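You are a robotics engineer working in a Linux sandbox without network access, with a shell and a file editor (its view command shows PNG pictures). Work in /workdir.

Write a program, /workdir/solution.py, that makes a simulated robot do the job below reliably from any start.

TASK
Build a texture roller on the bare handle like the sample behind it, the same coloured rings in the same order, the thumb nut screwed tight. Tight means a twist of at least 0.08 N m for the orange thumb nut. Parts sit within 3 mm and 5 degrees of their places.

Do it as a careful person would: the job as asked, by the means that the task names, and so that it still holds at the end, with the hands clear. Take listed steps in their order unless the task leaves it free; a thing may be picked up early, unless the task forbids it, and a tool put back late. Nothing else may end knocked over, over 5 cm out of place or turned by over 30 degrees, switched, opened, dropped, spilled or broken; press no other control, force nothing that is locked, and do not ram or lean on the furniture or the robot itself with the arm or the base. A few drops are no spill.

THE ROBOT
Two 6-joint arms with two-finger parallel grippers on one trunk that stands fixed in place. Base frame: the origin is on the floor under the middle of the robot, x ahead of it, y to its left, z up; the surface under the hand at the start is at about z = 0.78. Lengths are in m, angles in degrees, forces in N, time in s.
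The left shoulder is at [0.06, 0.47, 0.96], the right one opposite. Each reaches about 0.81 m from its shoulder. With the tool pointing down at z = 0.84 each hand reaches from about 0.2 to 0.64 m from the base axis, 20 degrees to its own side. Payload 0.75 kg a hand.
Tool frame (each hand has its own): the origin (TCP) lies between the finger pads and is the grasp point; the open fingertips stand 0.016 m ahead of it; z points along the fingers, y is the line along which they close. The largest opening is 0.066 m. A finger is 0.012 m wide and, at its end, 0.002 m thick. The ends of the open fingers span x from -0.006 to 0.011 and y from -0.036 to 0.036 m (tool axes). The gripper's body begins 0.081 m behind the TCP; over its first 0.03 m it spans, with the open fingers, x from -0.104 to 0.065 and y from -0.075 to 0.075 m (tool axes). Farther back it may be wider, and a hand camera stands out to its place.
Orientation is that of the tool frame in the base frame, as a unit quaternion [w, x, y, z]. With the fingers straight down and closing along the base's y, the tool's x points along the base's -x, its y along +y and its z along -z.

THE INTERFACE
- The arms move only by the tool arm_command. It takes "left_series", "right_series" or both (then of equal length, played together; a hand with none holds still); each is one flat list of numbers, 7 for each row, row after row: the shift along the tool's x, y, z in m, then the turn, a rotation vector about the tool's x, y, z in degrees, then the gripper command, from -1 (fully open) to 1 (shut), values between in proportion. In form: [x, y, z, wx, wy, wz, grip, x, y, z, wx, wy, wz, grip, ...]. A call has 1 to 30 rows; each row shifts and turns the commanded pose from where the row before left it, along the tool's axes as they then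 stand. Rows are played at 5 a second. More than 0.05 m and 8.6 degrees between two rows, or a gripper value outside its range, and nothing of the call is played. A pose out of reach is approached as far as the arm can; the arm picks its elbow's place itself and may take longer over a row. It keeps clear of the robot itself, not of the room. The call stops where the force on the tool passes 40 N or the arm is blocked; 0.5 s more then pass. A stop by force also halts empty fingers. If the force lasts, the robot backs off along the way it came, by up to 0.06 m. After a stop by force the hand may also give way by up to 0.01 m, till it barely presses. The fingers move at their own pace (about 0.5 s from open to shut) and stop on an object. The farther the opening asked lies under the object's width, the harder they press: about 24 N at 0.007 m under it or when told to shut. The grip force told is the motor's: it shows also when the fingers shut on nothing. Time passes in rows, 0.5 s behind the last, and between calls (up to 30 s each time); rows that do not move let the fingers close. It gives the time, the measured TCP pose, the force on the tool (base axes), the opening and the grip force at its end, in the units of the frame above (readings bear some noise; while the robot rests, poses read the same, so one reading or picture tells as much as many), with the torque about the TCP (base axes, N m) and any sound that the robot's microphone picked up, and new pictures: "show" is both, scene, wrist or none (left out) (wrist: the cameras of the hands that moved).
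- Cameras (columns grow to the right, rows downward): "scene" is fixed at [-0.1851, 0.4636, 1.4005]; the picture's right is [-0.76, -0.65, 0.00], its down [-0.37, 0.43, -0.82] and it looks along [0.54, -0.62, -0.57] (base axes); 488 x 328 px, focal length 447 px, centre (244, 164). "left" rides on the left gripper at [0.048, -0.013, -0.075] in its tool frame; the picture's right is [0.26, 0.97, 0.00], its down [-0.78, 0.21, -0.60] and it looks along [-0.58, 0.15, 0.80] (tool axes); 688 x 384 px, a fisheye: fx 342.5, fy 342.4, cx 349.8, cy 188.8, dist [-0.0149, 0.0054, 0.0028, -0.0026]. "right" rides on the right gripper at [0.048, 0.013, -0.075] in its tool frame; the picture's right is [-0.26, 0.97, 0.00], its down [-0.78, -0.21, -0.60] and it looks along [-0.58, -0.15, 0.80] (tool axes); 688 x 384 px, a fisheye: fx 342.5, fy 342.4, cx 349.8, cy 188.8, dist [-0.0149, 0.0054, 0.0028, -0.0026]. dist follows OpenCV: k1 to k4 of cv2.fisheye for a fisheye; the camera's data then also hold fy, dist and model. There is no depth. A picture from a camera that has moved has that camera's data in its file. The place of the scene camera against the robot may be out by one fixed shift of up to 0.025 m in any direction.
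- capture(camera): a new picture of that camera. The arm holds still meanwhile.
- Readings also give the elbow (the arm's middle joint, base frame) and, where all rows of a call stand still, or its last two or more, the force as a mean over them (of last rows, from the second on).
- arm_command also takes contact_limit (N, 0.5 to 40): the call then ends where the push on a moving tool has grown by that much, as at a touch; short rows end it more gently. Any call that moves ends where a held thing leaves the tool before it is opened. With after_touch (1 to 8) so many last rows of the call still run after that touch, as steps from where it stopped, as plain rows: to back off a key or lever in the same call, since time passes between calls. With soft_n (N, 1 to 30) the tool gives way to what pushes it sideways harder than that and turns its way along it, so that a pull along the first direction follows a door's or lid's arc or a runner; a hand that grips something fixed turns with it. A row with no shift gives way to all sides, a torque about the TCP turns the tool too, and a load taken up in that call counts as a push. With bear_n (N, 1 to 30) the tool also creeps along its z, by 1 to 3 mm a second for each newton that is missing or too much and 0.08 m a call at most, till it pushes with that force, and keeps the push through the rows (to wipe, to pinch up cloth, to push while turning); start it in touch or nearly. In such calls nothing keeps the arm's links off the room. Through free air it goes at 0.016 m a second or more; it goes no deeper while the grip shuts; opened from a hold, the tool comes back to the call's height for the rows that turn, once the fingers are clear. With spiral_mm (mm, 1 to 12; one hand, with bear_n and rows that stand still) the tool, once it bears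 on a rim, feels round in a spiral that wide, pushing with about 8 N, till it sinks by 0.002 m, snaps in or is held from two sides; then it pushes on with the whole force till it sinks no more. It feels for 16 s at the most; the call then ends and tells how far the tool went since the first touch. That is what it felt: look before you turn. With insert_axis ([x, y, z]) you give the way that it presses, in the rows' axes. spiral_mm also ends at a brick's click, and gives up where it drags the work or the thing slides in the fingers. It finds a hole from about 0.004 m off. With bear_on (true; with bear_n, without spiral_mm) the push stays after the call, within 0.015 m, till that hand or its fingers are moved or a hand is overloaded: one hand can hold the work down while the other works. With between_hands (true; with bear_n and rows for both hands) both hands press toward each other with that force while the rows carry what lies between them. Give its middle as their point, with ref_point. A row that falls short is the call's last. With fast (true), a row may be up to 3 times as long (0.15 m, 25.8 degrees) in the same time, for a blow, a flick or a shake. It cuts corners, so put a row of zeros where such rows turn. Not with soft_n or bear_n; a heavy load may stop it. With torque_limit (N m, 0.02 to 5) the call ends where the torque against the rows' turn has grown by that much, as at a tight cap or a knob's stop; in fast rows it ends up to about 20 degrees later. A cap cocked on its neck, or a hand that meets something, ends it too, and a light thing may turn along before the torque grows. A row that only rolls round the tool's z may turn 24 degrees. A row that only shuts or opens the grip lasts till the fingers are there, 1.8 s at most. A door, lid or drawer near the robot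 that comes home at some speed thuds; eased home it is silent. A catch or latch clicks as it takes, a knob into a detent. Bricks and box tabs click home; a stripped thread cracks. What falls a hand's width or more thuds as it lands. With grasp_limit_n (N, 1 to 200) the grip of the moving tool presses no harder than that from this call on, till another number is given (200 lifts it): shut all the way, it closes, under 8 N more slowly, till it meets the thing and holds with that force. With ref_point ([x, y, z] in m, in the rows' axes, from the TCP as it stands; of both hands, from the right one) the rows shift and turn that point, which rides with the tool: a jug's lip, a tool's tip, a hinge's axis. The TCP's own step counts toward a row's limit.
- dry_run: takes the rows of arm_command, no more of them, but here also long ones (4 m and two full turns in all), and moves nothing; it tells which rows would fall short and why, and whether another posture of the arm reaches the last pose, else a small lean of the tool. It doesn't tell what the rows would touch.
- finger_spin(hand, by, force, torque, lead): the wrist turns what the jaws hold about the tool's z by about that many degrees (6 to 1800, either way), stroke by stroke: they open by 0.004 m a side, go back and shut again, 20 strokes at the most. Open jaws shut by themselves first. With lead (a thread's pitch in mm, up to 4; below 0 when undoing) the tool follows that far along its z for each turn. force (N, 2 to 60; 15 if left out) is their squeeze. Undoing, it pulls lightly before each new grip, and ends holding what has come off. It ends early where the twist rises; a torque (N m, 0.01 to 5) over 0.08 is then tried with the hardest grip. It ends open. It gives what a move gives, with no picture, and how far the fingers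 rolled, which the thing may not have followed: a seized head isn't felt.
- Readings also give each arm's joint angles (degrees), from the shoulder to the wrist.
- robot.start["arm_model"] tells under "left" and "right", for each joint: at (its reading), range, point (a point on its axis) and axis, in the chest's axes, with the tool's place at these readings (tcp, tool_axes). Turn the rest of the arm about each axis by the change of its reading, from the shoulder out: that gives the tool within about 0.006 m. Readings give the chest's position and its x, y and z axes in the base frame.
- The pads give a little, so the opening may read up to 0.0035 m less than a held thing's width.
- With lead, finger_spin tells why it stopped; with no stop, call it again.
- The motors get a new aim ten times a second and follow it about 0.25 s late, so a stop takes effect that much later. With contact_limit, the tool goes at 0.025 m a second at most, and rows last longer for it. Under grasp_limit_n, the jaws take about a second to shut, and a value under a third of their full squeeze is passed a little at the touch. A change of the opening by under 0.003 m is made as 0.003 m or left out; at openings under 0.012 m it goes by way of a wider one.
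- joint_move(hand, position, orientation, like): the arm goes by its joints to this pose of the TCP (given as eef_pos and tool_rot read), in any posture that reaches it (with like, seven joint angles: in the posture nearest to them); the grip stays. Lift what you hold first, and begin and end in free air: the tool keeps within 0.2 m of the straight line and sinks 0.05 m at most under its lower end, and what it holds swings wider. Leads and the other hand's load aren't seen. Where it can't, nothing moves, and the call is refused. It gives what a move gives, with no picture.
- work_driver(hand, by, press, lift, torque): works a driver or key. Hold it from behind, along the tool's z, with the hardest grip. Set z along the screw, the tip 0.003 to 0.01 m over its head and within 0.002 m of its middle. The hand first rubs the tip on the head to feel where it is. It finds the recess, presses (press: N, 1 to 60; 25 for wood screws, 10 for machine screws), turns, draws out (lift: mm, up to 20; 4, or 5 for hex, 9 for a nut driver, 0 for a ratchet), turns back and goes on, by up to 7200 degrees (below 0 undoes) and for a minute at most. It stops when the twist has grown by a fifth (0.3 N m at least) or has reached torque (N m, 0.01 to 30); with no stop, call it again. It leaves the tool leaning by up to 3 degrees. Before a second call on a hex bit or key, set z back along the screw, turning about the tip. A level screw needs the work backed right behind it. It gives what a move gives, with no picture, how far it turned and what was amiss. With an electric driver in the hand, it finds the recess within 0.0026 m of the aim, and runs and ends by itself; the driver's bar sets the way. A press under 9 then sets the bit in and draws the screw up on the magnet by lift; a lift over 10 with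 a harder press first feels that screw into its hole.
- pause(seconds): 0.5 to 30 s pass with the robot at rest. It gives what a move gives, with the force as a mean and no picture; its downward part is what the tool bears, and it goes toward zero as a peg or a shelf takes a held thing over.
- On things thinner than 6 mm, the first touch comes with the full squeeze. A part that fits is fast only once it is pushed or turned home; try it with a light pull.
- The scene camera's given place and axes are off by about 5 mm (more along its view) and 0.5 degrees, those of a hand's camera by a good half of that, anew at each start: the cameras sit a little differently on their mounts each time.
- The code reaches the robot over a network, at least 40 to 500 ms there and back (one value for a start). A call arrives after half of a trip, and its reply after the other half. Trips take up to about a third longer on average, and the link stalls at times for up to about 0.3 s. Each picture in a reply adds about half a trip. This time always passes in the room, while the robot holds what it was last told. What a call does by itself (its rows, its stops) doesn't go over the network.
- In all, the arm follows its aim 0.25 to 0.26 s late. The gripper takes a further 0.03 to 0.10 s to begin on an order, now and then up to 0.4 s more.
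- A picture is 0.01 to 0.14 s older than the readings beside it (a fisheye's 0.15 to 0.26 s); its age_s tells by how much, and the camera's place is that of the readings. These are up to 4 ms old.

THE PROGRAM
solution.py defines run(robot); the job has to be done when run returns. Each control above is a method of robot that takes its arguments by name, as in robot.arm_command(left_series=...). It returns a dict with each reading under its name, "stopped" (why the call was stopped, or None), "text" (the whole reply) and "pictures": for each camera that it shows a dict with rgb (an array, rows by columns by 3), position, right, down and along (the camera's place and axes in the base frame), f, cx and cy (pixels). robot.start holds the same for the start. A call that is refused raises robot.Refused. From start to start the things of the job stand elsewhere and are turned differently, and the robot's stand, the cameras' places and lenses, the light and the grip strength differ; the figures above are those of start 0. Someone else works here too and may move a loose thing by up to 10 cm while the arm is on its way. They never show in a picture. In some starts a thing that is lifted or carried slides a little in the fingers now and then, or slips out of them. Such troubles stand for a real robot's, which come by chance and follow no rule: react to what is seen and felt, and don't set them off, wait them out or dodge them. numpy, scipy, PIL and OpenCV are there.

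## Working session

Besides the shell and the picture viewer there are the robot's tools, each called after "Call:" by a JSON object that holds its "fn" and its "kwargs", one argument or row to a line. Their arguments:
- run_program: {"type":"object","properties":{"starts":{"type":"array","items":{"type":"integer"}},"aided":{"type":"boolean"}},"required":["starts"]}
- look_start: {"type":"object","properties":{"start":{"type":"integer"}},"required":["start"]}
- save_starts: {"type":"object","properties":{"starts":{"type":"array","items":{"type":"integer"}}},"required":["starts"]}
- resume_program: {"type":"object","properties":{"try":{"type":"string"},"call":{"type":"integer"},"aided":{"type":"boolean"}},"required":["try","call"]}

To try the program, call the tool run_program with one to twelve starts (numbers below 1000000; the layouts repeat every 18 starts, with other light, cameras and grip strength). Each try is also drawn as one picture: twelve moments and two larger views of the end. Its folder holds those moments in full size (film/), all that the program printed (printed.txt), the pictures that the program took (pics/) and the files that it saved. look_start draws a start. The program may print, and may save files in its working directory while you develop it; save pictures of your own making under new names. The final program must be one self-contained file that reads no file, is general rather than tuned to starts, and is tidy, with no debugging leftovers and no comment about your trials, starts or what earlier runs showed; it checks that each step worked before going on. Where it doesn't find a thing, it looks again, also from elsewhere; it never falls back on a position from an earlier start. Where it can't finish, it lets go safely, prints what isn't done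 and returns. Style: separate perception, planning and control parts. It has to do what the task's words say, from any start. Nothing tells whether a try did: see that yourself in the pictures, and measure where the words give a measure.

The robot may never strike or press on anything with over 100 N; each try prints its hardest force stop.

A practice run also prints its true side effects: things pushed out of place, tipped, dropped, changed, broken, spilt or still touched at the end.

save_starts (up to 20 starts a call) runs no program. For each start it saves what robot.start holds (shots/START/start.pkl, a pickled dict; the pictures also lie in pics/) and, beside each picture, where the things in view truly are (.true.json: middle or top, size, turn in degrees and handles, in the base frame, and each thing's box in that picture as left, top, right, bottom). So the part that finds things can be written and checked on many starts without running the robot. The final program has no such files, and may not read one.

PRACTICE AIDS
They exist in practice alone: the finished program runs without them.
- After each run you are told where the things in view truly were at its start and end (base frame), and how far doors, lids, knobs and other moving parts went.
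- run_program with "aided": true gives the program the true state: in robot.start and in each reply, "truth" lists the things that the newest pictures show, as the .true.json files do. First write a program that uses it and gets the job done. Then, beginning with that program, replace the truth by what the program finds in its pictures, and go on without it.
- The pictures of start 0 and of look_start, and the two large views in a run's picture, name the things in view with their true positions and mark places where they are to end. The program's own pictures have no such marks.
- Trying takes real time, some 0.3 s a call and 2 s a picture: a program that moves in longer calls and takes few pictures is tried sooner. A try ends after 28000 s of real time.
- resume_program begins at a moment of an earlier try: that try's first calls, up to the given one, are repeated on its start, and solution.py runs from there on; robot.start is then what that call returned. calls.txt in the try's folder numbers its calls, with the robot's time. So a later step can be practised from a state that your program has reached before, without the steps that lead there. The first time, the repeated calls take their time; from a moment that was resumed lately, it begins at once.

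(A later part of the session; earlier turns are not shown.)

```bash
cd /workdir; wc -l src/*; cat src/7_job*
```

```text
  177 src/1_geometry.py
  274 src/2_shapes.py
  514 src/3_perception.py
  347 src/4_finding.py
  279 src/5_planning.py
  125 src/6_control.py
  404 src/7_job.py
 2120 total


# ----------------------------------------------------------------------------
# The job
# ----------------------------------------------------------------------------

class Missing(Trouble):
    """Something has been looked for everywhere."""


class Job:
    SEARCH_SPOTS = np.array([(0, 170, 0), (-30, -20, 0), (-20, -290, 0), (70, -150, 0), (-90, -170, 0)]) * MM

    def __init__(self, robot):
        self.robot = robot
        self.eyes = Eyes(robot)
        self.routes = Routes(self.eyes)
        self.arms = {hand: Arm(robot, self.eyes, hand) for hand in HANDS}
        self.order = None
        self.to_do = ['read the sample', 'put on the core', 'put on the rings', 'put on the disc',
                      'put on the washer', 'put on the nut', 'tighten the nut']

    def run(self):
        try:
            self.survey()
            self.to_do.pop(0)
            for names in (['core'], self.order, ['disc'], ['washer'], ['nut']):
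                for name in names:
                    self.mount(self.eyes.parts[name])
                self.to_do.pop(0)
            twist = self.tighten(self.eyes.parts['nut'])
            print(f'The roller is built ({", ".join(self.order)}); the nut took a twist of {twist:.2f} N m.')
        except Trouble as trouble:
            print(f'Giving up, as {trouble}. Not done: {", ".join(self.to_do)}.')
        self.withdraw()

    # Getting about

    def travel(self, hand, goal):
        for other in HANDS:
            if other != hand:
                self.park(other)
        self.arms[hand].follow(self.routes.route(self.eyes.tools[hand], goal))

    def park(self, hand):
        arm, rest = self.arms[hand], self.routes.rest(hand)
        if np.linalg.norm((arm.tool.pose - rest)[:3, 3]) > 60 * MM:
            arm.follow(self.routes.route(arm.tool, rest))

    def visit(self, viewpoints):
        """Bring a camera to each of some viewpoints in turn, and give its hand."""
        for hand, T in viewpoints:
            try:
                self.travel(hand, T)
            except Trouble as trouble:
                print(f'Leaving out a view, as {trouble}.')
                continue
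            if not any(part.parent is self.eyes.tools[hand] for part in self.eyes.parts.values()):
                self.arms[hand].open_to()
            yield hand

    def withdraw(self):
        """Set down what is still held, and take both hands away."""
        steps = [partial(self.set_aside, part) for part in self.eyes.parts.values() if part.held]
        for hand, arm in self.arms.items():
            steps += [arm.open_to, partial(self.park, hand)]
        for step in steps:
            try:
                step()
            except Trouble as trouble:
                print(f'While withdrawing, {trouble}.')

    # Looking round

    def survey(self):
        """Find the fixture, learn the errors of both arms, read the sample, and see where the parts lie."""
        eyes = self.eyes
        if not any(map(eyes.find_fixture, [eyes.view(hand, self.robot.start) for hand in HANDS])):
            self.find_fixture()
        for hand, spot in (('left', self.SEARCH_SPOTS[0]), ('right', self.SEARCH_SPOTS[2])):
            self.calibrate(hand)
            if self.order is None:
                self.read_sample(hand)
            for _ in islice(self.visit(self.routes.viewpoints([transform(eyes.board.pose, spot)], hands=[hand])), 1):
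                eyes.take_stock(eyes.look(hand))
        if self.order is None:
            raise Missing('the colours of the sample cannot be read')
        for name, seat in [*SEATS.items(), *zip(self.order, RING_SEATS * MM)]:
            eyes.parts[name].seat = seat

    def find_fixture(self):
        eyes = self.eyes
        targets = [transform(eyes.label.pose, eyes.label.shape.middle)] if eyes.board.known else []
        targets += [(x, y, TABLE_HEIGHT) for y, x in product((0, 0.15, -0.15), (0.48, 0.4, 0.56))]
        for hand in self.visit(self.routes.viewpoints(targets, sight=1.5 * Routes.DOWN_SIGHT)):
            if eyes.find_fixture(eyes.view(hand)):
                return
        raise Missing('the board with the sample is nowhere in sight')

    def calibrate(self, hand):
        eyes = self.eyes
        targets = transform(eyes.board.pose, np.array([(20, -20, 0), (0, -60, 0)]) * MM)
        for _ in self.visit(self.routes.viewpoints(targets, sight=1.15 * Routes.DOWN_SIGHT, hands=[hand])):
            view = eyes.view(hand)
            if eyes.recognise_fixture(view):
                eyes.take_stock(view)
                return
        raise Missing(f'the {hand} camera does not recognise the board')

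    def read_sample(self, hand):
        """Read the sample's colours till two views agree."""
        eyes, readings = self.eyes, []
        middle = transform(eyes.sample.pose, eyes.sample.shape.middle)
        targets = [middle, middle + 25 * MM * UP]
        for _ in self.visit(self.routes.viewpoints(targets, sight=Routes.SIDE_SIGHT, hands=[hand])):
            view = eyes.look(hand)
            order = eyes.read_rings(view)
            eyes.take_stock(view)
            if order and order in readings:
                self.order, eyes.sample.shape = order, sample_shape(order)
                return
            readings.append(order)

    def search(self, part):
        """Look round from several sides: first for what is plain to see, at last also for the doubtful."""
        eyes = self.eyes
        spots = list(self.SEARCH_SPOTS)
        if part.last_place is not None:
            spots = sorted(spots + [part.last_place * [1, 1, 0]], key=lambda at: np.linalg.norm(at - part.last_place))
        for yaw, least in ((0, Eyes.PLAIN), (50, Eyes.PLAIN), (-50, Eyes.SURE), (0, Eyes.SURE)):
            for hand in self.visit(self.routes.viewpoints(transform(eyes.board.pose, spots), [yaw])):
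                if eyes.find(eyes.look(hand), part, least) and self.confirm(part, least):
                    return
            if least == Eyes.SURE:
                part.ruled_out.clear()
        raise Missing(f'the {part.name} is nowhere in sight')

    def confirm(self, part, least):
        """Whether a part that has just been found shows at the same place from another side."""
        before = part.within(self.eyes.board)[:3, 3]
        views = self.routes.viewpoints([part.pose[:3, 3]], yaws=(35, -35, 0))
        for hand in islice(self.visit(views), 1):
            seen = self.eyes.watch(hand, part, least)
            if not seen or np.linalg.norm(part.within(self.eyes.board)[:3, 3] - before) > 8 * MM:
                self.eyes.lose(part)
        return part.known

    # Mounting a part

    def mount(self, part):
        """Bring a part home on the axle, from wherever it is and whatever happens to it on the way."""
        picks = deliveries = 0
        for _ in range(30):
            if self.is_home(part):
                return
            with self.surviving():
                self.check_grip(part)
                if not part.known:
                    self.search(part)
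                elif picks == 3 and not part.held:
                    picks = 0
                    self.eyes.lose(part)
                    part.ruled_out.append(part.last_place)
                elif not part.held:
                    picks, deliveries = picks + 1, 0
                    self.pick(part)
                else:
                    picks, deliveries = 0, deliveries + 1
                    if deliveries > 1:
                        self.lift_and_look(part)
                    (self.set_aside if deliveries > 3 or part.askew else self.deliver)(part)
        raise Trouble(f'the {part.name} does not go on')

    @contextmanager
    def surviving(self):
        """A step that may go wrong without ending the job."""
        try:
            yield
        except Missing:
            raise
        except Trouble as trouble:
            print(f'Trying again, as {trouble}.')
            if isinstance(trouble, Shifted):
                self.find_fixture()

    def is_home(self, part):
        if part.parent is not self.eyes.handle:
            return False
        return part.relative[2, 3] < part.seat + part.kind.thread + 1.8 * MM and tilt(part.relative) < 6 * DEG

    def check_grip(self, part):
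        """Forget a part that has left the fingers."""
        arm = self.arms[part.parent.hand] if part.held else None
        if arm and not arm.holds(part.kind.width):
            print(f'The {part.name} has slipped out of the fingers.')
            self.eyes.lose(part)
            arm.open_to(part.kind.opening)

    def lift_and_look(self, part):
        tool = part.parent
        lowest = transform(part.within(self.eyes.board), part.shape.points)[:, 2].min()
        self.arms[tool.hand].follow(self.routes.rise(tool, max(AXLE_TOP + 20 * MM - lowest, 0.0)))
        self.eyes.level_handle()
        self.eyes.watch(tool.hand, part)

    def pick(self, part):
        eyes, kind = self.eyes, part.kind
        hold = Handling(eyes, part).hold()
        for _ in range(3):
            arm = self.arms[hold.hand]
            arm.open_to(kind.opening)
            hover = raised(part.pose @ hold.grip, 45 * MM)
            self.travel(hold.hand, hover)
            if not eyes.watch(hold.hand, part):
                raise Trouble(f'the {part.name} is no longer where it was')
            hold = Handling(eyes, part).hold(near=arm.tool)
            if hold.hand == arm.hand and self.is_above(arm.tool, part.pose @ hold.grip, 25 * DEG):
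                break
        else:
            raise Trouble(f'the {part.name} looks different from each side')
        if self.is_home(part):
            return
        self.take(arm, part, part.pose @ hold.grip)

    @staticmethod
    def is_above(tool, goal, most_turn):
        d = difference(goal, tool.pose)
        return np.hypot(*d[:2]) < 25 * MM and np.linalg.norm(d[3:]) < most_turn

    def take(self, arm, part, goal):
        """Come down on a part from just above it, and grip it."""
        eyes, kind = self.eyes, part.kind
        clear = max(transform(part.pose, part.shape.points)[:, 2]) + 6 * MM - transform(goal, FINGERTIP)[2]
        arm.shift(raised(goal, clear + 6 * MM))
        before = part.pose
        change = (part.pose - before)[:3] if eyes.watch(arm.hand, part) else np.ones((3, 4))
        if np.linalg.norm(change[:, 3]) > 6 * MM or np.linalg.norm(change[:, 2]) > 10 * DEG:
            raise Trouble(f'the {part.name} has moved')
        goal = pose(change[:, 3]) @ goal
        try:
            arm.settle(raised(goal, clear), aside=2 * MM, above=np.inf, below=4 * MM)
            arm.shift(raised(goal, 4 * MM))
            arm.settle(goal, aside=1.3 * MM, above=0.7 * MM, below=3 * MM, slack=2 * MM)
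        except HeldUp:
            eyes.snags += [transform(arm.tool.pose, finger_points(FINGERTIP, side, kind.opening)) for side in (-1, 1)]
            raise
        arm.shut()
        if not arm.holds(kind.width):
            arm.open_to(kind.opening)
            raise Trouble(f'the fingers missed the {part.name}')
        part.askew = eyes.lies_about(part) and 4 * DEG < lean(part.pose) < 50 * DEG
        local = part.within(arm.tool)
        local[1, 3] -= transform(local, UP * kind.waist)[1]
        part.put(arm.tool, local, eyes.IN_HAND)

    def deliver(self, part):
        """Carry a held part to the axle or to a free spot, and put it there."""
        placement = Handling(self.eyes, part).placement(part.parent.hand, inverse(part.relative))
        if placement is None:
            raise Trouble(f'the {part.name} sits badly in the fingers')
        if placement.base is self.eyes.handle:
            self.thread_on(part, placement.place)
        else:
            self.set_down(part, placement.place)

    def set_aside(self, part):
        handling, hand = Handling(self.eyes, part), part.parent.hand
        self.set_down(part, (handling.on_board(hand, inverse(part.relative)) or handling.as_it_hangs(hand)).place)

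    def set_down(self, part, place):
        eyes, arm = self.eyes, self.arms[part.parent.hand]

        def goal(height):
            return raised(Handling(eyes, part).off_floor(eyes.board.pose @ place @ inverse(part.relative)), height)

        self.travel(arm.hand, goal(25 * MM))
        eyes.watch(arm.hand, part)
        if not self.is_above(arm.tool, goal(0), 12 * DEG):
            raise Trouble(f'the {part.name} has swung in the fingers')
        arm.settle(goal(15 * MM), aside=3 * MM, above=np.inf, below=6 * MM)
        arm.shift(goal(6 * MM))
        arm.settle(goal(0), aside=3 * MM, above=0.8 * MM, below=np.inf, slack=8 * MM)
        x, y, _ = part.within(eyes.board)[:3, 3]
        arm.open_to(part.kind.opening)
        part.put(eyes.board, pose((x, y, place[2, 3]), place[:3, :3]), spread(2, 0.5, 0.5, 3))

    def thread_on(self, part, place):
        """Line a held part up over the axle, lower it till the axle guides it, and let it slide home."""
        eyes, arm, kind = self.eyes, self.arms[part.parent.hand], part.kind
        yaw, hover = heading(place), AXLE_TOP + Handling.HOVER

        def goal(height):
            now = heading(part.within(eyes.handle))
            keyed = kind.square and part.name != 'core'
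            wanted = now + wrap(heading(eyes.parts['core'].relative) - now, np.pi / 2) if keyed else now
            return eyes.handle.pose @ upright(0, 0, height, wanted) @ inverse(part.relative)

        def check():
            if not eyes.watch(arm.hand, part):
                raise Trouble(f'the {part.name} cannot be seen in the fingers')
            return part.within(eyes.handle)

        self.travel(arm.hand, eyes.handle.pose @ upright(0, 0, hover + 14 * MM, yaw) @ inverse(part.relative))
        if tilt(check()) > 20 * DEG:
            raise Trouble(f'the {part.name} has swung in the fingers')
        arm.shift(goal(hover + 4 * MM))
        for _ in range(3):
            arm.settle(goal(hover), part.relative[:3, 3], aside=0.8 * MM, above=1.5 * MM, below=4 * MM)
            now = check()
            if np.hypot(*now[:2, 3]) < 1.5 * MM and tilt(now) < 3 * DEG:
                break
        arm.settle(goal(kind.let_go), part.relative[:3, 3], aside=1.0 * MM, above=0.5 * MM, below=np.inf)
        eyes.watch(arm.hand, part)
        now = part.within(eyes.handle)
        highest = min(kind.let_go + 3 * MM, AXLE_TOP - 2.2 * MM)
        if np.hypot(*now[:2, 3]) > 3 * MM or now[2, 3] > highest or tilt(now) > 10 * DEG:
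            raise Trouble(f'the {part.name} has not gone over the axle')
        arm.open_to(kind.opening)
        part.put(eyes.handle, upright(0, 0, part.seat + kind.thread, heading(now)), spread(0.5, 1, 1, 4))
        arm.follow(self.routes.rise(arm.tool, 30 * MM))
        eyes.level_handle()
        for other in eyes.parts.values():
            if other.parent is eyes.handle:
                other.loosen(spread(0.2, 0.05, 0.1, 3 if other.kind.square else 0))
        eyes.watch(arm.hand, part)

    # The nut

    def tighten(self, nut):
        for _ in range(4):
            self.mount(nut)
            with self.surviving():
                return self.screw_down(nut)
        raise Trouble('the nut does not get tight')

    def screw_down(self, nut):
        """Run the nut down stroke by stroke, then turn it home in small steps. Returns the twist that it took."""
        position = transform(nut.pose, UP * 19 * MM)
        arm = max(self.arms.values(), key=lambda each: each.tool.bend(hand_pose(position)))
        goal = self.routes.spinner(arm.tool, position)
        if goal is None:
            raise Trouble('no hand reaches the nut from straight above')
        arm.open_to(nut.kind.opening)
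        self.travel(arm.hand, raised(goal, 30 * MM))
        self.watch_nut(arm, nut)
        arm.shift(raised(self.nut_grip(arm, nut, 0), 8 * MM))
        snug = False
        for _ in range(20):
            self.watch_nut(arm, nut)
            point = np.array([3.0 if snug else 0.5, 0, 0]) * MM
            with self.gripping(arm, nut, point):
                if not snug:
                    snug = bool(arm.roll(-2 * Routes.WOUND_BACK, 10 * DEG, torque_limit=0.06))
                elif self.turn_home(arm, point):
                    twist = arm.tool.twist
                    break
                else:
                    snug = False
            arm.roll(Routes.WOUND_BACK - arm.rolled, 20 * DEG)
        else:
            raise Trouble('the nut does not get tight')
        self.watch_nut(arm, nut)
        if nut.relative[2, 3] > nut.seat + 2.5 * MM:
            raise Trouble('the nut has jammed above its seat')
        return twist

    @contextmanager
    def gripping(self, arm, nut, point):
        """Hold the nut at a point of the tool, bearing down so that the loose handle stays in its cleats."""
        arm.settle(self.nut_grip(arm, nut, point[0]), aside=0.7 * MM, above=1.5 * MM, below=4.5 * MM)
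        try:
            arm.shut()
            if not arm.holds(nut.kind.width):
                raise Trouble('the fingers missed the nut')
            arm.bear_down(5 * MM)
            yield
            arm.bear_down(-Arm.SAG)
        finally:
            arm.open_to(nut.kind.opening)

    def watch_nut(self, arm, nut):
        self.eyes.level_handle()
        if not self.eyes.watch(arm.hand, nut) or not self.is_home(nut):
            raise Trouble('the nut has come off')

    def nut_grip(self, arm, nut, offset):
        """The tool upright over the nut at its present yaw, with the nut so far along its x."""
        position = transform(self.eyes.handle.pose, UP * (nut.relative[2, 3] + 19 * MM))
        return hand_pose(position, heading(arm.tool.pose) + np.pi) @ pose((-offset, 0, 0))

    @staticmethod
    def turn_home(arm, point):
        """Turn on in small steps till the nut is at its stop. Returns whether it got there."""
        firm = 0
        for _ in range(36):
            arm.turn_about(point, 3 * DEG)
            firm = firm + 1 if arm.tool.twist > 0.12 else 0
            if arm.tool.twist > 0.23 or firm > 10:
                return True
        return False


def run(robot):
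    Job(robot).run()
```

```bash
cd /workdir; cat src/4_finding.py
```

```text
# ----------------------------------------------------------------------------
# Perception: finding things and keeping track of them
# ----------------------------------------------------------------------------

class Shifted(Trouble):
    """The board does not show where it should."""


class Guess(NamedTuple):
    shape: Shape
    parent: object
    local: np.ndarray
    deviation: np.ndarray


class Part(Frame):
    """A loose part. Its parent is the board while it lies about, a tool while it is held, else the handle."""

    def __init__(self, scene, name):
        self.kind = KINDS[name]
        super().__init__(scene, name, self.kind.shapes[0])
        self.seat = None
        self.last_place = None
        self.askew = False    # whether it leaned on something when it was taken, so that it has to be laid flat first
        self.ruled_out = []   # places where it has seemed to be, and could not be taken
        self.pedestals = [np.array(spot) * MM for owner, (spot, _) in PEDESTALS.items() if owner == name]

    @property
    def held(self):
        return isinstance(self.parent, ToolFrame)

    def adopt(self, guess):
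        self.shape = guess.shape
        self.put(guess.parent, guess.local, guess.deviation)

    def rolled(self, R):
        """Its pose under its parent after a turn about its middle, in its own axes."""
        return self.relative @ pose(self.shape.middle, R) @ pose(-self.shape.middle)

    def turned(self, parent, local, deviation):
        """Guesses at a pose: with either face up and at every yaw, where that shows."""
        yaws = np.arange(-45, 45, 7.5) * DEG if self.kind.square else [0.0]
        return [Guess(shape, parent, local @ upright(0, 0, 0, yaw), deviation)
                for shape, yaw in product(self.kind.shapes, yaws)]


class Eyes:
    """Keeps the scene up to date from the readings and from the cameras of both hands."""

    CELL = 3 * MM
    LIKELY, SURE, PLAIN = 0.45, 0.66, 0.8
    IN_HAND = np.r_[np.array([0.8, 0.6, 0.6]) * MM, np.array([1.0, 1.5, 3.0]) * DEG]
    SLID = np.r_[np.array([4.0, 1.0, 4.0]) * MM, np.array([3.0, 6.0, 6.0]) * DEG]

    def __init__(self, robot):
        self.robot = robot
        self.scene = scene = Scene()
        self.tools, self.cameras, self.unfitted = {}, {}, set(HANDS)
        for hand in HANDS:
            tool = self.tools[hand] = ToolFrame(scene, Chain(robot.start, hand), robot.start)
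            data = robot.start['pictures'][hand]
            camera = pose(data['position'], nearest_rotation(np.c_[data['right'], data['down'], data['along']]))
            self.cameras[hand] = Frame(scene, 'camera')
            self.cameras[hand].put(tool, inverse(tool.read_pose) @ camera, spread(2, 4, 0.3, 0.3))
        self.board = scene.add(Frame(scene, 'board', board_shape()))
        self.label = scene.add(Frame(scene, 'label', label_shape()))
        self.sample = scene.add(Frame(scene, 'sample', sample_shape([])))
        self.handle = scene.add(Frame(scene, 'handle', handle_shape()))
        self.fixture = [self.board, self.label, self.sample, self.handle]
        self.parts = {name: scene.add(Part(scene, name)) for name in KINDS}
        self.snags = []   # places where a finger has met something unseen

    def follow(self, reading):
        for tool in self.tools.values():
            tool.follow(reading)

    def view(self, hand, reply=None):
        """A new picture of a hand's camera, or the one that came with a reply."""
        reply = reply or self.robot.capture(camera=hand)
        view = View(self.scene, self.cameras[hand], Picture(reply['pictures'][hand]))
        opening = self.tools[hand].opening
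        if hand in self.unfitted and opening > 60 * MM and view.fit_fingers(opening):
            self.unfitted.remove(hand)
        view.hide_fingers(opening)
        return view

    def look(self, hand, without=None):
        """Take a picture and fit the scene to it; parts that are not where they lay are forgotten."""
        view, saved = self.view(hand), self.scene.save()
        while True:
            things = [thing for thing in self.scene.solids() if thing is not without]
            view.fit(things)
            if view.agreement(things) < 0.25:
                self.scene.restore(saved)
                return view
            looks = {thing: view.colour_likeness(thing) for thing in things if self.lies_about(thing)}
            gone = [part for part, likeness in looks.items() if likeness is not None and likeness < 0.27]
            if not gone:
                return view
            self.scene.restore(saved)
            for part in gone:
                self.lose(part)

    def lies_about(self, thing):
        return isinstance(thing, Part) and thing.parent is self.board

    def lose(self, part):
        if part.known:
            part.last_place = part.within(self.board)[:3, 3]
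        part.forget()

    def level_handle(self):
        """After a touch the board may have crept, and the handle stands flat again within its cleats."""
        T = self.handle.relative
        self.board.loosen(spread(0.4, 0, 0, 0.08))
        self.handle.put(self.board, upright(T[0, 3], T[1, 3], 0, heading(T)), spread(0.8, 0.2, 0.15, 0.4))

    # The fixture

    def find_fixture(self, view):
        """Find the board by its white label, and check it by the sample and the handle beside that."""
        scene, fixture = self.scene, self.fixture
        saved, former = scene.save(), [(thing.parent, thing.local) for thing in fixture]
        self.board.forget()
        for place in self.label_places(view):
            self.board.put(None, place @ upright(*np.multiply(LABEL_SPOT, -MM), 0), spread(40, 8, 0.1, 8))
            self.label.put(self.board, np.eye(4), spread(0.05, 0.05, 0.01, 0.01))
            self.sample.put(self.board, upright(*np.multiply(SAMPLE_SPOT, MM), 0), spread(0.7, 0.2, 0.2, 1))
            self.handle.put(self.board, upright(*np.multiply(AXLE_SPOT, MM), 0), spread(0.7, 0.2, 0.2, 0.4))
            view.fit(fixture, self.label, 10)
            if self.shows_fixture(view) and view.agreement([self.sample]) > 0.55:
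                return True
            scene.restore(saved)
        for thing, place in zip(fixture, former):
            thing.parent, thing.local = place
        return False

    def recognise_fixture(self, view):
        """Fit a first picture of the other hand, whose errors are still unknown, to the fixture."""
        saved = self.scene.save()
        for first in (self.label, self.sample):
            view.fit(self.fixture, first, 120)
            if self.shows_fixture(view):
                return True
            self.scene.restore(saved)
        return False

    def shows_fixture(self, view):
        return view.agreement([self.label]) > 0.65 and view.agreement([self.board, self.handle]) > 0.35

    def misses_fixture(self, view):
        """Whether much of the fixture should be in the picture, and is not."""
        expected = sum(outline.weights.sum() for outline in view.outlines(self.fixture))
        return expected > 80 and view.agreement(self.fixture) < 0.25

    def label_places(self, view):
        x, y = np.meshgrid(np.arange(0.15, 0.8, self.CELL), np.arange(-0.5, 0.5, self.CELL), indexing='ij')
        world = np.dstack([x, y, np.full_like(x, TABLE_HEIGHT + BOARD_THICKNESS * MM)])
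        plan = view.plan_of('white', world)
        cells = np.moveaxis(np.mgrid[-22:23, -22:23], 0, -1) * self.CELL / MM
        yaws, scores = np.arange(-90, 90, 5) * DEG, []
        for yaw in yaws:
            outside = (np.abs(cells @ rotation(UP * yaw)[:2, :2]) - np.array(LABEL_SIZE) / 2).max(-1)
            scores.append(stands_out(plan, outside < 0, (outside > 2) & (outside < 12)))
        return [upright(*world[row, column], yaws[k] + flip)
                for k, row, column in peaks(np.array(scores), 0.2, 10, 4) for flip in (0, np.pi)]

    def read_rings(self, view):
        """The colours of the sample's rings, bottom first; None if any is in doubt."""
        eye = view.camera.within(self.sample)[:3, 3]
        angles = np.arctan2(eye[1], eye[0]) + np.linspace(-0.8, 0.8, 15)
        order = []
        for seat in RING_SEATS:
            wall = [(23.3 * np.cos(a), 23.3 * np.sin(a), seat + z) for a, z in product(angles, (4.5, 6.5, 8.5))]
            world = transform(self.sample.pose, np.array(wall) * MM)
            pixels = view.pixels(world[view.sees(world)])
            if len(pixels) < 20:
                return None
            votes = {colour: (view.picture.likeness(pixels, colour) > 0.5).mean() for colour in RING_OUTLINES}
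            order.append(max(votes, key=votes.get))
            if votes[order[-1]] < max(0.5, 0.7 * sum(votes.values())):
                return None
        return order if len(set(order)) == len(order) else None

    # Loose parts

    def take_stock(self, view):
        """Look for the parts whose places are unknown; those with a pedestal only there."""
        for name in (*RING_OUTLINES, 'nut', 'disc', 'washer', 'core'):
            part = self.parts[name]
            if not part.known:
                places = part.pedestals or self.likely_places(view, part)
                self.choose(view, part, [self.standing(part, place) for place in places], self.SURE)

    def find(self, view, part, least):
        """Search the whole picture for a part, in any attitude."""
        self.lose(part)
        places = part.pedestals + self.likely_places(view, part)
        about = (guesses(part, at) for guesses, at in product((self.standing, self.toppled, self.propped), places))
        return self.choose(view, part, chain(self.on_axle(part), about), least, 0.1)

    def watch(self, hand, part, least=LIKELY):
        """Take a picture and measure a part anew. Returns whether it is still near where it was."""
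        view = self.look(hand, without=part)
        if self.misses_fixture(view):
            raise Shifted('the board is not where it was')
        parent, local = part.parent, part.relative
        if part.held:
            former = Guess(part.shape, parent, local, self.IN_HAND)
            seen = self.choose(view, part, self.in_hand(part), least, 0.2)
            if not seen:
                part.adopt(former)
            return seen
        if parent is self.handle:
            return self.choose(view, part, self.on_axle(part), least, 0.1)
        groups = [self.standing(part, local[:3, 3], heading(local))] if lean(local) < 30 * DEG else []
        seen = self.choose(view, part, groups + self.rocked(part), least, 0.2)
        if seen:
            self.take_stock(view)
        return seen

    def choose(self, view, part, groups, least, margin=0.03):
        """Fit the most promising guesses of each group, and keep the best that the picture bears out.

        A later group has to beat an earlier one by the margin, a share of that one's belief.
        """
        scene, best = self.scene, None
        self.lose(part)
        saved = scene.save()
        for guesses in groups:
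            least = best[0] * (1 + margin) if best else least
            if least > 1.05:
                break
            ratings = [self.rate(view, part, guess) for guess in guesses]
            for index in np.argsort(ratings)[::-1][:2]:
                if ratings[index] > -0.12:
                    guess = self.try_out(view, part, guesses[index])
                    belief = self.belief(view, part)
                    if belief > least and self.can_be_there(part):
                        best, least = (belief, guess, scene.save()), belief + 0.02
                    scene.restore(saved)
        part.forget()
        if best:
            part.adopt(best[1])
            scene.restore(best[2])
        return part.known

    def try_out(self, view, part, guess):
        """Fit a guess, turned over if the picture shows the other face. Returns the guess that was fitted."""
        saved = self.scene.save()
        part.adopt(guess)
        view.fit([part])
        if part.kind.capped and view.shows_other_face(part):
            guess = guess._replace(local=part.rolled(DOWNWARD))
            self.scene.restore(saved)
            part.adopt(guess)
            view.fit([part])
        return guess

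    def rate(self, view, part, guess):
        part.adopt(guess)
        outlines = view.outlines([part])
        return outlines[0].slide(outlines[0].play(self.scene.cov)[1], 45)[0] if outlines else -1.0

    @staticmethod
    def belief(view, part):
        """How well the picture bears out a part's pose: near 1 for a good fit."""
        outlines = view.outlines([part])
        if not outlines:
            return 0.0
        edges = (outlines[0].agreement() - 0.6 / np.sqrt(outlines[0].weights.sum())) / part.kind.crispness
        likeness = view.colour_likeness(part)
        if likeness is None:
            return edges - (0.15 if part.kind.colour and not part.held else 0.0)
        return edges - 3 * max(0.0, 0.42 - likeness)

    def can_be_there(self, part):
        """A part that lies about is neither within another thing, nor on the pedestal of another part."""
        if not self.lies_about(part):
            return True
        middle, points = (transform(part.relative, each) for each in (part.shape.middle, part.shape.points))
        pedestals = [spot for other in self.parts.values() if other is not part for spot in other.pedestals]
        if any(np.linalg.norm(spot[:2] - middle[:2]) < 7 * MM for spot in pedestals + part.ruled_out):
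            return False
        gaps = [prism.distances(transform(self.board.within(other), points))
                for other in self.scene.solids() if other is not part for prism in other.shape.prisms]
        return np.min(gaps + [points[:, 2] - floor_height(points, -3 * MM)]) > -2.5 * MM

    def likely_places(self, view, part):
        """Places on the board or the table where a patch of the part's colour, or else a circle of its size, shows."""
        cell = self.CELL if part.kind.colour else 1 * MM
        x, y = np.meshgrid(np.arange(-0.17, 0.2, cell), np.arange(-0.56, 0.32, cell), indexing='ij')
        places = np.dstack([x, y, floor_height(np.dstack([x, y]))])
        world = transform(self.board.pose, places + UP * min(part.shape.height, 7 * MM))
        radius = part.shape.width / 2 / cell
        if part.kind.colour:
            radii = np.hypot(*np.mgrid[-14:15, -14:15]) / radius
            scores = stands_out(view.plan_of(part.kind.colour, world), radii < 1, (radii > 1.1) & (radii < 1.7))
        else:
            scores = view.circles_in(world, radius) - 0.15
        return [places[peak] for peak in peaks(scores, 0.15, int(24 * MM / cell), 6)]

    def standing(self, part, place, yaw=0.0):
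        """Guesses of a part that stands near a place, on its pedestal if there is one."""
        heights = np.unique([floor_height(place, margin) for margin in (-12 * MM, 12 * MM)])
        if any(np.linalg.norm(place[:2] - spot) < 9 * MM for spot in part.pedestals):
            heights = [PEDESTAL_HEIGHT * MM]
        return [guess for z in heights
                for guess in part.turned(self.board, upright(*place[:2], z, yaw), spread(3.5, 0.5, 0.5, 4))]

    def toppled(self, part, place):
        """Guesses of a part that lies on its side near a place."""
        if part.kind.lying is None:
            return []
        rest = part.shape.rested(rotation((0, part.kind.lying, 0)))
        return [Guess(part.shape, self.board, upright(*place[:2], floor_height(place), yaw) @ rest, spread(8, 1, 2, 6))
                for yaw in np.arange(0, 360, 10) * DEG]

    def propped(self, part, place):
        """Guesses of a part that leans on something low near a place, or lies on top of it."""
        return [guess for lift in (5 * MM, 13 * MM) for guess in part.turned(
            self.board, upright(*place[:2], floor_height(place) + lift), spread(7, 3, 10, 4))]

    def rocked(self, part):
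        """Guesses of a part that is not flat on the floor: first about as it was, then leaning otherwise."""
        return [[Guess(part.shape, self.board, part.rolled(rotation(turn)), spread(3, 3, 6, 4)) for turn in turns]
                for turns in ([np.zeros(3)], np.c_[circle(2, 8), np.zeros(8)] * 18 * DEG)]

    def on_axle(self, part):
        """Guesses of a part on the axle: first home, then stuck on the way."""
        if part.seat is None:
            return []
        home = part.seat + part.kind.thread + 1 * MM
        kinds = [(np.arange(part.seat, home, 3 * MM), spread(0.7, 1.5 if part.kind.thread else 0.4, 1.5, 4)),
                 (np.arange(home + 2 * MM, AXLE_TOP + 2 * MM, 3 * MM), spread(0.7, 1.5, 3, 4))]
        return [[guess for height in heights for guess in part.turned(self.handle, upright(0, 0, height), deviation)]
                for heights, deviation in kinds]

    def in_hand(self, part):
        """Guesses of a held part: first as it was, then slid or swung between the fingers."""
        tool, local = part.parent, part.relative
        from_tips = pose(-FINGERTIP) @ local
        swung = [[Guess(part.shape, tool, pose(FINGERTIP, rotation((0, angle, 0))) @ from_tips, self.SLID)
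                  for angle in np.array(angles) * DEG] for angles in ((0, -10, 10), (-30, -20, 20, 30))]
        return [part.turned(tool, local, self.IN_HAND), *swung]
```

```bash
cd /workdir; cat src/3_perception.py
```

```text
# ----------------------------------------------------------------------------
# Perception: pictures
# ----------------------------------------------------------------------------

COLOURS = {'wood': (210, 163, 104), 'white': (235, 228, 212), 'orange': (232, 123, 36), 'black': (44, 39, 33),
           'red': (190, 52, 34), 'yellow': (205, 162, 20), 'green': (62, 125, 60), 'blue': (48, 57, 122),
           'purple': (117, 67, 126)}


def tint_and_level(rgb):
    """Hue and saturation as a point of the plane, and the logarithm of the brightness."""
    rgb = np.asarray(rgb, np.float32)
    hsv = cv2.cvtColor(rgb.reshape(1, -1, 3), cv2.COLOR_RGB2HSV).reshape(rgb.shape)
    return hsv[..., 1] * np.exp(1j * DEG * hsv[..., 0]), np.log(hsv[..., 2] + 5)


def peaks(scores, least, spacing, count):
    """The cells of the highest scores, no two of them near each other in the last two axes."""
    scores, found = scores.copy(), []
    while len(found) < count and scores.max() > least:
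        found.append(np.unravel_index(scores.argmax(), scores.shape))
        row, column = found[-1][-2:]
        scores[..., max(row - spacing, 0):row + spacing, max(column - spacing, 0):column + spacing] = 0
    return found


def stands_out(plan, inside, around):
    """How much fuller a plan is under one mask than under another, for every place of the masks."""
    kernel = inside / inside.sum() - around / around.sum()
    return cv2.filter2D(plan, -1, kernel.astype(np.float32), borderType=cv2.BORDER_CONSTANT)


def edge_field(rgb, blur):
    """Direction of the local edge as (cos, sin) of its doubled angle, shorter where it is faint."""
    level = np.log(cv2.GaussianBlur(rgb, (0, 0), blur) + 25)
    gx, gy = (cv2.Sobel(level, cv2.CV_32F, *order, scale=1 / 8) for order in ((1, 0), (0, 1)))
    xx, yy, xy = (gx * gx).sum(2), (gy * gy).sum(2), (gx * gy).sum(2)
    total = xx + yy + (0.05 / (0.5 + blur)) ** 2
    return np.dstack([(xx - yy) / total, 2 * xy / total])


def roundness(rgb, radius):
    """How much of a circle of this radius lies on edges of an image, for every place of its centre."""
    y, x = np.mgrid[-int(radius) - 2:int(radius) + 3, -int(radius) - 2:int(radius) + 3]
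    band = np.maximum(1.5 - np.abs(np.hypot(x, y) - radius), 0)
    kernel, field = band / band.sum() * np.exp(2j * np.arctan2(y, x)), edge_field(rgb, 0.8)
    return cv2.filter2D(field[..., 0], -1, kernel.real) + cv2.filter2D(field[..., 1], -1, kernel.imag)


class Picture:
    """One picture of a hand's fisheye camera."""

    def __init__(self, data):
        self.rgb = np.asarray(data['rgb'], np.float32)
        self.focal = np.array([data['f'], data['fy']])
        self.centre = np.array([data['cx'], data['cy']])
        self.bend = np.r_[np.asarray(data['dist'])[::-1], 1.0]
        self.soft = cv2.GaussianBlur(self.rgb, (0, 0), 0.6)
        rows, columns = self.rgb.shape[:2]
        u, v = np.meshgrid(np.arange(columns), np.arange(rows))
        self.clear = np.hypot(u - self.centre[0], v - self.centre[1]) < 0.98 * self.focal[0]
        self.clear[:3] = self.clear[-3:] = self.clear[:, :3] = self.clear[:, -3:] = False
        self.edge_field = cache(partial(edge_field, self.rgb))

    def project(self, points):
        radius = np.hypot(points[..., 0], points[..., 1]) + 1e-12
        angle = np.minimum(np.arctan2(radius, points[..., 2]), 1.5)
        scale = angle * np.polyval(self.bend, angle ** 2) / radius
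        return points[..., :2] * scale[..., None] * self.focal + self.centre

    @staticmethod
    def read(image, pixels):
        cells = np.clip(np.round(pixels).astype(int), 0, np.array(image.shape[1::-1]) - 1)
        return image[cells[..., 1], cells[..., 0]]

    def shows(self, pixels):
        return self.read(self.clear, pixels)

    @cached_property
    def balanced(self):
        """The picture with its brightness and colour cast evened out by the wood that it shows."""
        tint, level = tint_and_level(self.soft)
        wood = self.clear & (np.abs(tint - tint_and_level(COLOURS['wood'])[0]) < 0.17) & (level > np.log(60))
        return self.soft * (COLOURS['wood'] / np.median(self.soft[wood], 0)) if wood.sum() > 2000 else self.soft

    def likeness(self, pixels, colour):
        """From 0 to 1, and over a half where no other of COLOURS is nearer."""
        tint, level = tint_and_level(self.read(self.balanced, pixels))
        tints, levels = tint_and_level(list(COLOURS.values()))
        too_far = np.maximum(np.abs(level[..., None] - levels + 0.2) - 0.65, 0)
        distances = np.hypot(np.abs(tint[..., None] - tints), 0.6 * too_far) + 1e-3
        index = list(COLOURS).index(colour)
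        other = np.delete(distances, index, -1).min(-1)
        return other / (other + distances[..., index])

    @staticmethod
    def sample(image, pixels):
        grid = pixels.astype(np.float32)
        return cv2.remap(image, grid[..., 0], grid[..., 1], cv2.INTER_LINEAR, borderMode=cv2.BORDER_REPLICATE)

    def cover(self, points):
        """Leave out the convex area around some points given in the camera's frame."""
        between = (points[:, None] + points[None]).reshape(-1, 3) / 2
        hull = cv2.convexHull(np.round(self.project(between)).astype(np.int32))
        area = np.zeros(self.clear.shape, np.uint8)
        cv2.fillConvexPoly(area, hull, 1)
        cv2.polylines(area, [hull], True, 1, 6)
        self.clear &= area == 0

    def match(self, pixels, normals, weights, reach, blur):
        """How well edge points agree with the picture, for every shift up to `reach` pixels."""
        stride = 1 if blur < 1.5 else 2
        shifts = np.arange(-(reach // stride), reach // stride + 1) * stride
        margin = reach + 1
        field = cv2.copyMakeBorder(self.edge_field(blur) * self.clear[..., None], *[margin] * 4, cv2.BORDER_CONSTANT)
        doubled = np.c_[normals[:, 0] ** 2 - normals[:, 1] ** 2, 2 * normals[:, 0] * normals[:, 1]]
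        doubled = (doubled * (weights / weights.sum())[:, None]).astype(np.float32)
        scores = np.zeros((len(shifts), len(shifts)), np.float32)
        for (u, v), direction in zip(np.round(pixels).astype(int) + margin + shifts[0], doubled):
            scores += field[v:v + shifts[-1] * 2 + 1:stride, u:u + shifts[-1] * 2 + 1:stride] @ direction
        return scores, np.dstack(np.meshgrid(shifts, shifts)).astype(float)

    def nearest_edges(self, pixels, normals, reach):
        """Distance along each normal to the edge that suits best, and how distinct that edge is (0 to 1)."""
        runs = np.arange(-reach - 1, reach + 1.01, 0.5)
        line = pixels[:, None] + runs[:, None] * normals[:, None]
        sideways = 0.7 * normals[:, None, ::-1] * [-1, 1]
        profile = sum(self.sample(self.soft, line + k * sideways) for k in (-1, 0, 1)) / 3
        slope = np.linalg.norm(profile[:, 2:] - profile[:, :-2], axis=2)
        contrast = slope / (profile[:, 1:-1].mean(2) + 25)
        distinct = (contrast ** 2 / (contrast ** 2 + 0.08 ** 2))[:, 1:-1]
        peak = (slope[:, 1:-1] >= slope[:, :-2]) & (slope[:, 1:-1] > slope[:, 2:])
        merit = peak * distinct * np.exp(-0.5 * (runs[2:-2] / (0.8 * reach)) ** 2)
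        best, each = merit.argmax(1), np.arange(len(pixels))
        before, top, after = (slope[each, best + k] for k in range(3))
        fine = 0.25 * (before - after) / np.minimum(before - 2 * top + after, -1e-6)
        found = peak[each, best]
        return (runs[best + 2] + fine) * found, distinct[each, best] * found


# ----------------------------------------------------------------------------
# Perception: the frames of the scene and their joint estimate
# ----------------------------------------------------------------------------

def spread(sideways, vertical, rock, yaw):
    """Standard deviations of a pose, from mm and degrees."""
    return np.array([sideways * MM] * 2 + [vertical * MM] + [rock * DEG] * 2 + [yaw * DEG])


class Frame:
    """A pose under a parent frame; six numbers of the scene's state correct it."""

    def __init__(self, scene, name, shape=None):
        self.scene, self.name, self.shape = scene, name, shape
        self.slot = scene.allocate(6)
        self.parent = self.local = None

    @property
    def known(self):
        return self.local is not None and (self.parent is None or self.parent.known)

    def put(self, parent, local, deviation):
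        self.parent, self.local = parent, local
        self.scene.reset(self.slot, np.full(6, 1e-6))
        self.loosen(deviation)

    def loosen(self, deviation):
        """Allow for a movement with these standard deviations along the parent's axes."""
        axes = np.kron(np.eye(2), self.local[:3, :3])
        self.scene.cov[self.slot, self.slot] += axes.T @ np.diag(deviation ** 2) @ axes

    def forget(self):
        self.parent = self.local = None

    def within(self, other):
        return inverse(other.pose) @ self.pose

    @property
    def relative(self):
        return self.local @ step_pose(self.scene.state[self.slot])

    @property
    def pose(self):
        return self.relative if self.parent is None else self.parent.pose @ self.relative

    def jacobian(self):
        """The frame's twist in the world for a change of each number of the state."""
        J = np.zeros((6, len(self.scene.state))) if self.parent is None else self.parent.jacobian()
        T = self.pose
        J[:3, self.slot] = np.c_[T[:3, :3], skew(T[:3, 3]) @ T[:3, :3]]
        J[3:, self.slot] = np.c_[np.zeros((3, 3)), T[:3, :3]]
        return J


class ToolFrame:
    """Where a hand truly is: its joint readings, plus an offset and some play in each joint."""

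    OFFSET = np.array([2.5, 2.5, 2.5, 4, 4, 4]) * DEG
    PLAY = np.array([0.15, 0.12, 0.12, 0.25, 0.2, 0.25]) * DEG
    DRIFT = 0.1 * DEG
    known = True

    def __init__(self, scene, chain, reading):
        self.scene, self.chain, self.hand = scene, chain, chain.hand
        self.parent = Frame(scene, 'stand')
        self.parent.put(None, np.eye(4), spread(3, 8, 0.4, 0.1))
        self.offset, self.play = scene.allocate(6), scene.allocate(6)
        scene.reset(self.offset, self.OFFSET)
        scene.reset(self.play, self.PLAY)
        self.joints = chain.read_joints(reading)
        self._solved = None, None
        self.follow(reading)

    def follow(self, reading):
        """Take over new readings; the farther a joint has turned, the less its former play tells."""
        self.read_pose, self.opening = self.chain.read_pose(reading), reading[self.hand + '_grip_width']
        self.twist = -self.read_pose[:3, 2] @ reading[self.hand + '_moment']
        joints = self.chain.read_joints(reading)
        turned = np.abs(joints - self.joints)
        self.joints = joints
        kept = np.exp(-(turned + 0.1 * turned.max()) / (1.0 * DEG))
        scene = self.scene
        scene.state[self.play] *= kept
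        scene.cov[self.play] *= kept[:, None]
        scene.cov[:, self.play] *= kept
        scene.cov[self.play, self.play] += np.diag(self.PLAY ** 2 * (1 - kept ** 2))
        scene.cov[self.offset, self.offset] += np.eye(6) * self.DRIFT ** 2 * turned[:5].max()

    @property
    def error(self):
        return self.scene.state[self.offset] + self.scene.state[self.play]

    def _forward(self):
        q = self.joints + self.error
        if not np.array_equal(q, self._solved[0]):
            self._solved = q, self.chain.forward(q)
        return self._solved[1]

    @property
    def pose(self):
        return self.parent.pose @ self._forward()[0]

    def jacobian(self):
        J = self.parent.jacobian()
        J[:, self.offset] = J[:, self.play] = self._forward()[1]
        return J

    def bend(self, T):
        return self.chain.bend(inverse(self.parent.pose) @ T)

    def posture(self, T):
        """The joint readings at which the tool is truly at `T`, or None."""
        q = self.chain.solve(inverse(self.parent.pose) @ T)
        return None if q is None else q - self.error


class Scene:
    """A Kalman filter over both arms' errors and the poses of all things."""

    def __init__(self):
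        self.state, self.cov = np.zeros(0), np.zeros((0, 0))
        self.things = []

    def allocate(self, count):
        start = len(self.state)
        self.state, self.cov = np.r_[self.state, np.zeros(count)], np.pad(self.cov, (0, count))
        self.reset(slice(start, start + count), np.ones(count))
        return slice(start, start + count)

    def reset(self, slot, deviation):
        self.state[slot] = self.cov[slot] = self.cov[:, slot] = 0
        self.cov[slot, slot] = np.diag(deviation ** 2)

    def save(self):
        return self.state.copy(), self.cov.copy()

    def restore(self, saved):
        self.state, self.cov = (array.copy() for array in saved)

    def add(self, thing):
        self.things.append(thing)
        return thing

    def solids(self):
        return [thing for thing in self.things if thing.known]


# ----------------------------------------------------------------------------
# Perception: fitting the scene to a picture
# ----------------------------------------------------------------------------

class Outline:
    """The edge points of one thing that a camera should see."""

    def __init__(self, view, thing, spacing=2.5):
        self.view, self.thing = view, thing
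        shape, T = thing.shape, inverse(view.camera.pose) @ thing.pose
        rays = inverse(T)[:3, 3] - shape.edges[:, :3]
        distances = np.linalg.norm(rays, axis=1)
        first, second = ((shape.edges[:, k:k + 3] * rays).sum(1) > 0 for k in (6, 9))
        drawn = (first != second) | (first & (shape.edges[:, 12] > 0))
        lengths = np.linalg.norm(np.cross(shape.edges[:, 3:6], rays), axis=1) * shape.steps / distances ** 2
        chosen = np.nonzero(drawn & (shape.ranks < lengths * view.picture.focal[0] / spacing))[0]
        chosen = chosen[view.sees(transform(thing.pose, shape.edges[chosen, :3]))]
        self.points, self.directions = shape.edges[chosen, :3], shape.edges[chosen, 3:6]
        self.weights = shape.weights[chosen] * np.where(first == second, 0.6, 1.0)[chosen]

    def __len__(self):
        return len(self.points)

    def project(self):
        """Pixels, edge normals, and each pixel's motion for a twist of the thing against the camera."""
        picture, camera, T = self.view.picture, self.view.camera.pose, self.thing.pose
        world = transform(T, self.points)
        seen = transform(inverse(camera), world)
        pixels = picture.project(seen)
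        slopes = np.stack([(picture.project(seen + 1e-5 * axis) - pixels) / 1e-5 for axis in camera[:3, :3]], -1)
        tangents = unit(np.einsum('nij,nj->ni', slopes, self.directions @ T[:3, :3].T))
        motion = np.concatenate([slopes, np.cross(world[:, None], slopes)], -1)
        return pixels, tangents[:, ::-1] * [-1, 1], motion

    def coupling(self):
        return self.thing.jacobian() - self.view.camera.jacobian()

    def agreement(self):
        """The share of the outline that lies on an edge of the picture, from about 0 to 1."""
        pixels, normals, _ = self.project()
        field = self.view.picture.sample(self.view.picture.edge_field(0.8), pixels[None])[0]
        along = field[:, 0] * (normals[:, 0] ** 2 - normals[:, 1] ** 2) + field[:, 1] * 2 * normals.prod(1)
        return float(np.average(along, weights=self.weights))

    def play(self, cov):
        """How the outline as a whole moves with the state, and the covariance of its place in pixels."""
        H = self.project()[2].mean(0) @ self.coupling()
        return H, H @ cov @ H.T + 2.0 * np.eye(2)

    def slide(self, play, limit=90):
        """The shift in pixels at which it fits best: how far the fit exceeds chance, the shift, its covariance."""
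        picture = self.view.picture
        pixels, normals, _ = self.project()
        inside = np.nonzero(picture.shows(pixels))[0]
        if len(inside) < View.FEWEST_POINTS:
            return -1.0, None, None
        reach = int(min(3 + 3.5 * np.sqrt(np.linalg.eigvalsh(play)[1]), limit))
        some = inside[::1 + len(inside) // 200]
        blur = 1.2 if reach < 25 else 2.0
        scores, shifts = picture.match(pixels[some], normals[some], self.weights[some], reach, blur)
        merit = scores - 0.01 * np.einsum('...i,ij,...j', shifts, np.linalg.inv(play), shifts)
        best = np.unravel_index(merit.argmax(), merit.shape)
        rivals = shifts[merit > merit[best] - 0.05] - shifts[best]
        chance = 0.22 + 1.0 / np.sqrt(self.weights[inside].sum())
        return merit[best] - chance, shifts[best], rivals.T @ rivals / len(rivals) * 2 + np.eye(2)


class FingerOutline(Outline):
    """The straight edges of one open finger."""

    def __init__(self, view, tool, side, opening):
        self.view, self.thing = view, tool
        points, directions = [], []
        for start, end in finger_points(FINGER_EDGES, side, opening):
            count = 12 + int(np.linalg.norm(end - start) / (1.5 * MM))
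            points.append(np.linspace(start, end, count))
            directions.append(np.tile(unit(end - start), (count, 1)))
        self.points, self.directions = np.vstack(points), np.vstack(directions)
        self.weights = np.ones(len(self.points))


class View:
    """One picture together with the camera that took it."""

    FEWEST_POINTS = 14

    def __init__(self, scene, camera, picture):
        self.scene, self.camera, self.picture = scene, camera, picture

    def pixels(self, world):
        return self.picture.project(transform(inverse(self.camera.pose), world))

    def sees(self, world):
        """Which points of the world are in the picture and not hidden."""
        camera = self.camera.pose
        visible = ((world - camera[:3, 3]) @ camera[:3, 2] > 0.01) & self.picture.shows(self.pixels(world))
        for other in self.scene.solids():
            into = inverse(other.pose)
            eye = transform(into, camera[:3, 3])
            rays = unit(transform(into, world) - eye)
            near = np.linalg.norm(np.cross(rays, other.shape.middle - eye), axis=1) < other.shape.radius
            for prism in other.shape.prisms:
                tried = np.nonzero(visible & near)[0]
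                if len(tried):
                    visible[tried] = ~prism.hides(transform(into, world[tried]), eye)
        return visible

    def outlines(self, things):
        found = (Outline(self, thing) for thing in things)
        return [outline for outline in found if len(outline) >= self.FEWEST_POINTS]

    def agreement(self, things):
        outlines = self.outlines(things)
        weights = [outline.weights.sum() for outline in outlines]
        return np.average([outline.agreement() for outline in outlines], weights=weights) if outlines else 0.0

    def colour_likeness(self, thing):
        """How much a thing looks like its colour, but for some glare; None if that cannot be told."""
        if thing.kind.colour is None or thing.held:
            return None
        T, skin = thing.pose, thing.shape.skin
        world, normals = transform(T, skin[:, :3]), skin[:, 3:] @ T[:3, :3].T
        facing = (unit(self.camera.pose[:3, 3] - world) * normals).sum(1) > 0.25
        if thing.kind.colour == 'white':
            facing &= normals[:, 2] > 0.3   # white walls take on the colour of the wood
        world = world[facing & self.sees(world)]
        if len(world) < 4:
            return None
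        return np.sort(self.picture.likeness(self.pixels(world), thing.kind.colour))[len(world) // 3:].mean()

    def shows_other_face(self, part):
        """Whether a capped part shows its dark hole where the cap should be, or the other way round."""
        T = part.pose
        facing = unit(self.camera.pose[:3, 3] - transform(T, part.shape.middle)) @ T[:3, 2]
        face = np.vstack([circle(2, 6), circle(16, 12)]) * MM
        world = transform(T, np.c_[face, np.full(len(face), part.shape.height * (facing > 0))])
        seen, levels = self.sees(world), self.picture.read(self.picture.soft, self.pixels(world)).sum(1) + 1
        if abs(facing) < 0.4 or not seen[:6].all() or seen[6:].sum() < 7:
            return False
        shade = levels[:6].mean() / levels[6:][seen[6:]].min()
        return shade < 0.8 if facing > 0 else shade > 0.97

    def plan_of(self, colour, world):
        """The likeness to a colour over a grid of points of the world; it is low where they don't show."""
        plan = self.picture.likeness(self.pixels(world), colour).astype(np.float32)
        high = plan > 0.3
        plan[high] = np.where(self.sees(world[high]), plan[high], 0.2)
        return plan

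    def circles_in(self, world, radius):
        """The roundness over a grid of points of the world, for a radius in its cells; 0 where they don't show."""
        pixels = self.pixels(world)
        plan = roundness(self.picture.sample(self.picture.rgb, pixels), radius)
        high = plan > 0.2
        plan[high] *= self.sees(world[high])
        return plan

    def hide_fingers(self, opening):
        into = inverse(self.camera.relative)
        for side in (-1, 1):
            for piece in FINGER_PIECES:
                self.picture.cover(transform(into, finger_points(piece, side, opening)))

    def fit_fingers(self, opening):
        """Find how the camera sits on its mount from where the empty fingers show."""
        prior = self.scene.state.copy()
        outlines = [FingerOutline(self, self.camera.parent, side, opening) for side in (-1, 1)]
        self.align(outlines)
        cov = self.refine(outlines, prior, (6, 4, 3, 2, 2))
        if min(outline.agreement() for outline in outlines) < 0.7:
            self.scene.state = prior
            return False
        self.scene.cov = cov
        return True

    def fit(self, things, anchor=None, limit=90):
        """Correct the scene so that the outlines of the things lie on the picture's edges.

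        An anchor is brought into place first, by `limit` pixels at most, to narrow the search for the others.
        """
        scene = self.scene
        prior, cov = scene.save()
        if anchor:
            self.align(self.outlines([anchor]), limit)
            scene.cov = 4 * self.refine(self.outlines([anchor]), prior, (8, 6, 5, 4, 3))
        self.align(self.outlines(things))
        if np.abs(scene.state - prior).max() > 0.02:
            self.align(self.outlines(things))
        scene.cov = cov
        self.refine(self.outlines(things), prior, (6, 4, 3, 3) if anchor else (4, 3, 3))
        scene.cov = self.refine(self.outlines(things), prior, (2, 2, 1.5))

    def align(self, outlines, limit=90):
        """Coarse step: slide each outline over the picture as a whole, the surest thing first."""
        scene = self.scene
        cov = scene.cov.copy()
        waiting = list(outlines)
        while waiting:
            outline, H, play = max(((outline, *outline.play(cov)) for outline in waiting),
                                   key=lambda each: min(each[0].weights.sum(), 120) / np.trace(each[2]) ** 0.25)
            waiting.remove(outline)
            merit, shift, noise = outline.slide(play, limit)
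            if merit > 0:
                gain = cov @ H.T @ np.linalg.inv(H @ cov @ H.T + noise)
                scene.state += gain @ shift
                cov -= gain @ H @ cov

    def refine(self, outlines, prior, reaches):
        """Fine step: draw each edge point to the nearest edge. Returns the covariance that results."""
        scene = self.scene
        information = np.linalg.inv(scene.cov)
        for reach in reaches:
            A, b = information.copy(), information @ (prior - scene.state)
            for outline in outlines:
                pixels, normals, motion = outline.project()
                misses, distinct = self.picture.nearest_edges(pixels, normals, reach)
                weights = outline.weights * distinct / (1 + (misses / (0.25 * reach)) ** 2)
                weights /= 0.8 ** 2 * (1 + weights.sum() / 300)
                rows = np.einsum('ni,nij->nj', normals, motion)
                coupling = outline.coupling()
                A += coupling.T @ (rows.T * weights) @ rows @ coupling
                b += coupling.T @ (rows.T @ (weights * misses))
            scene.state += np.linalg.solve(A, b)
        cov = np.linalg.inv(A)
        return (cov + cov.T) / 2
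```

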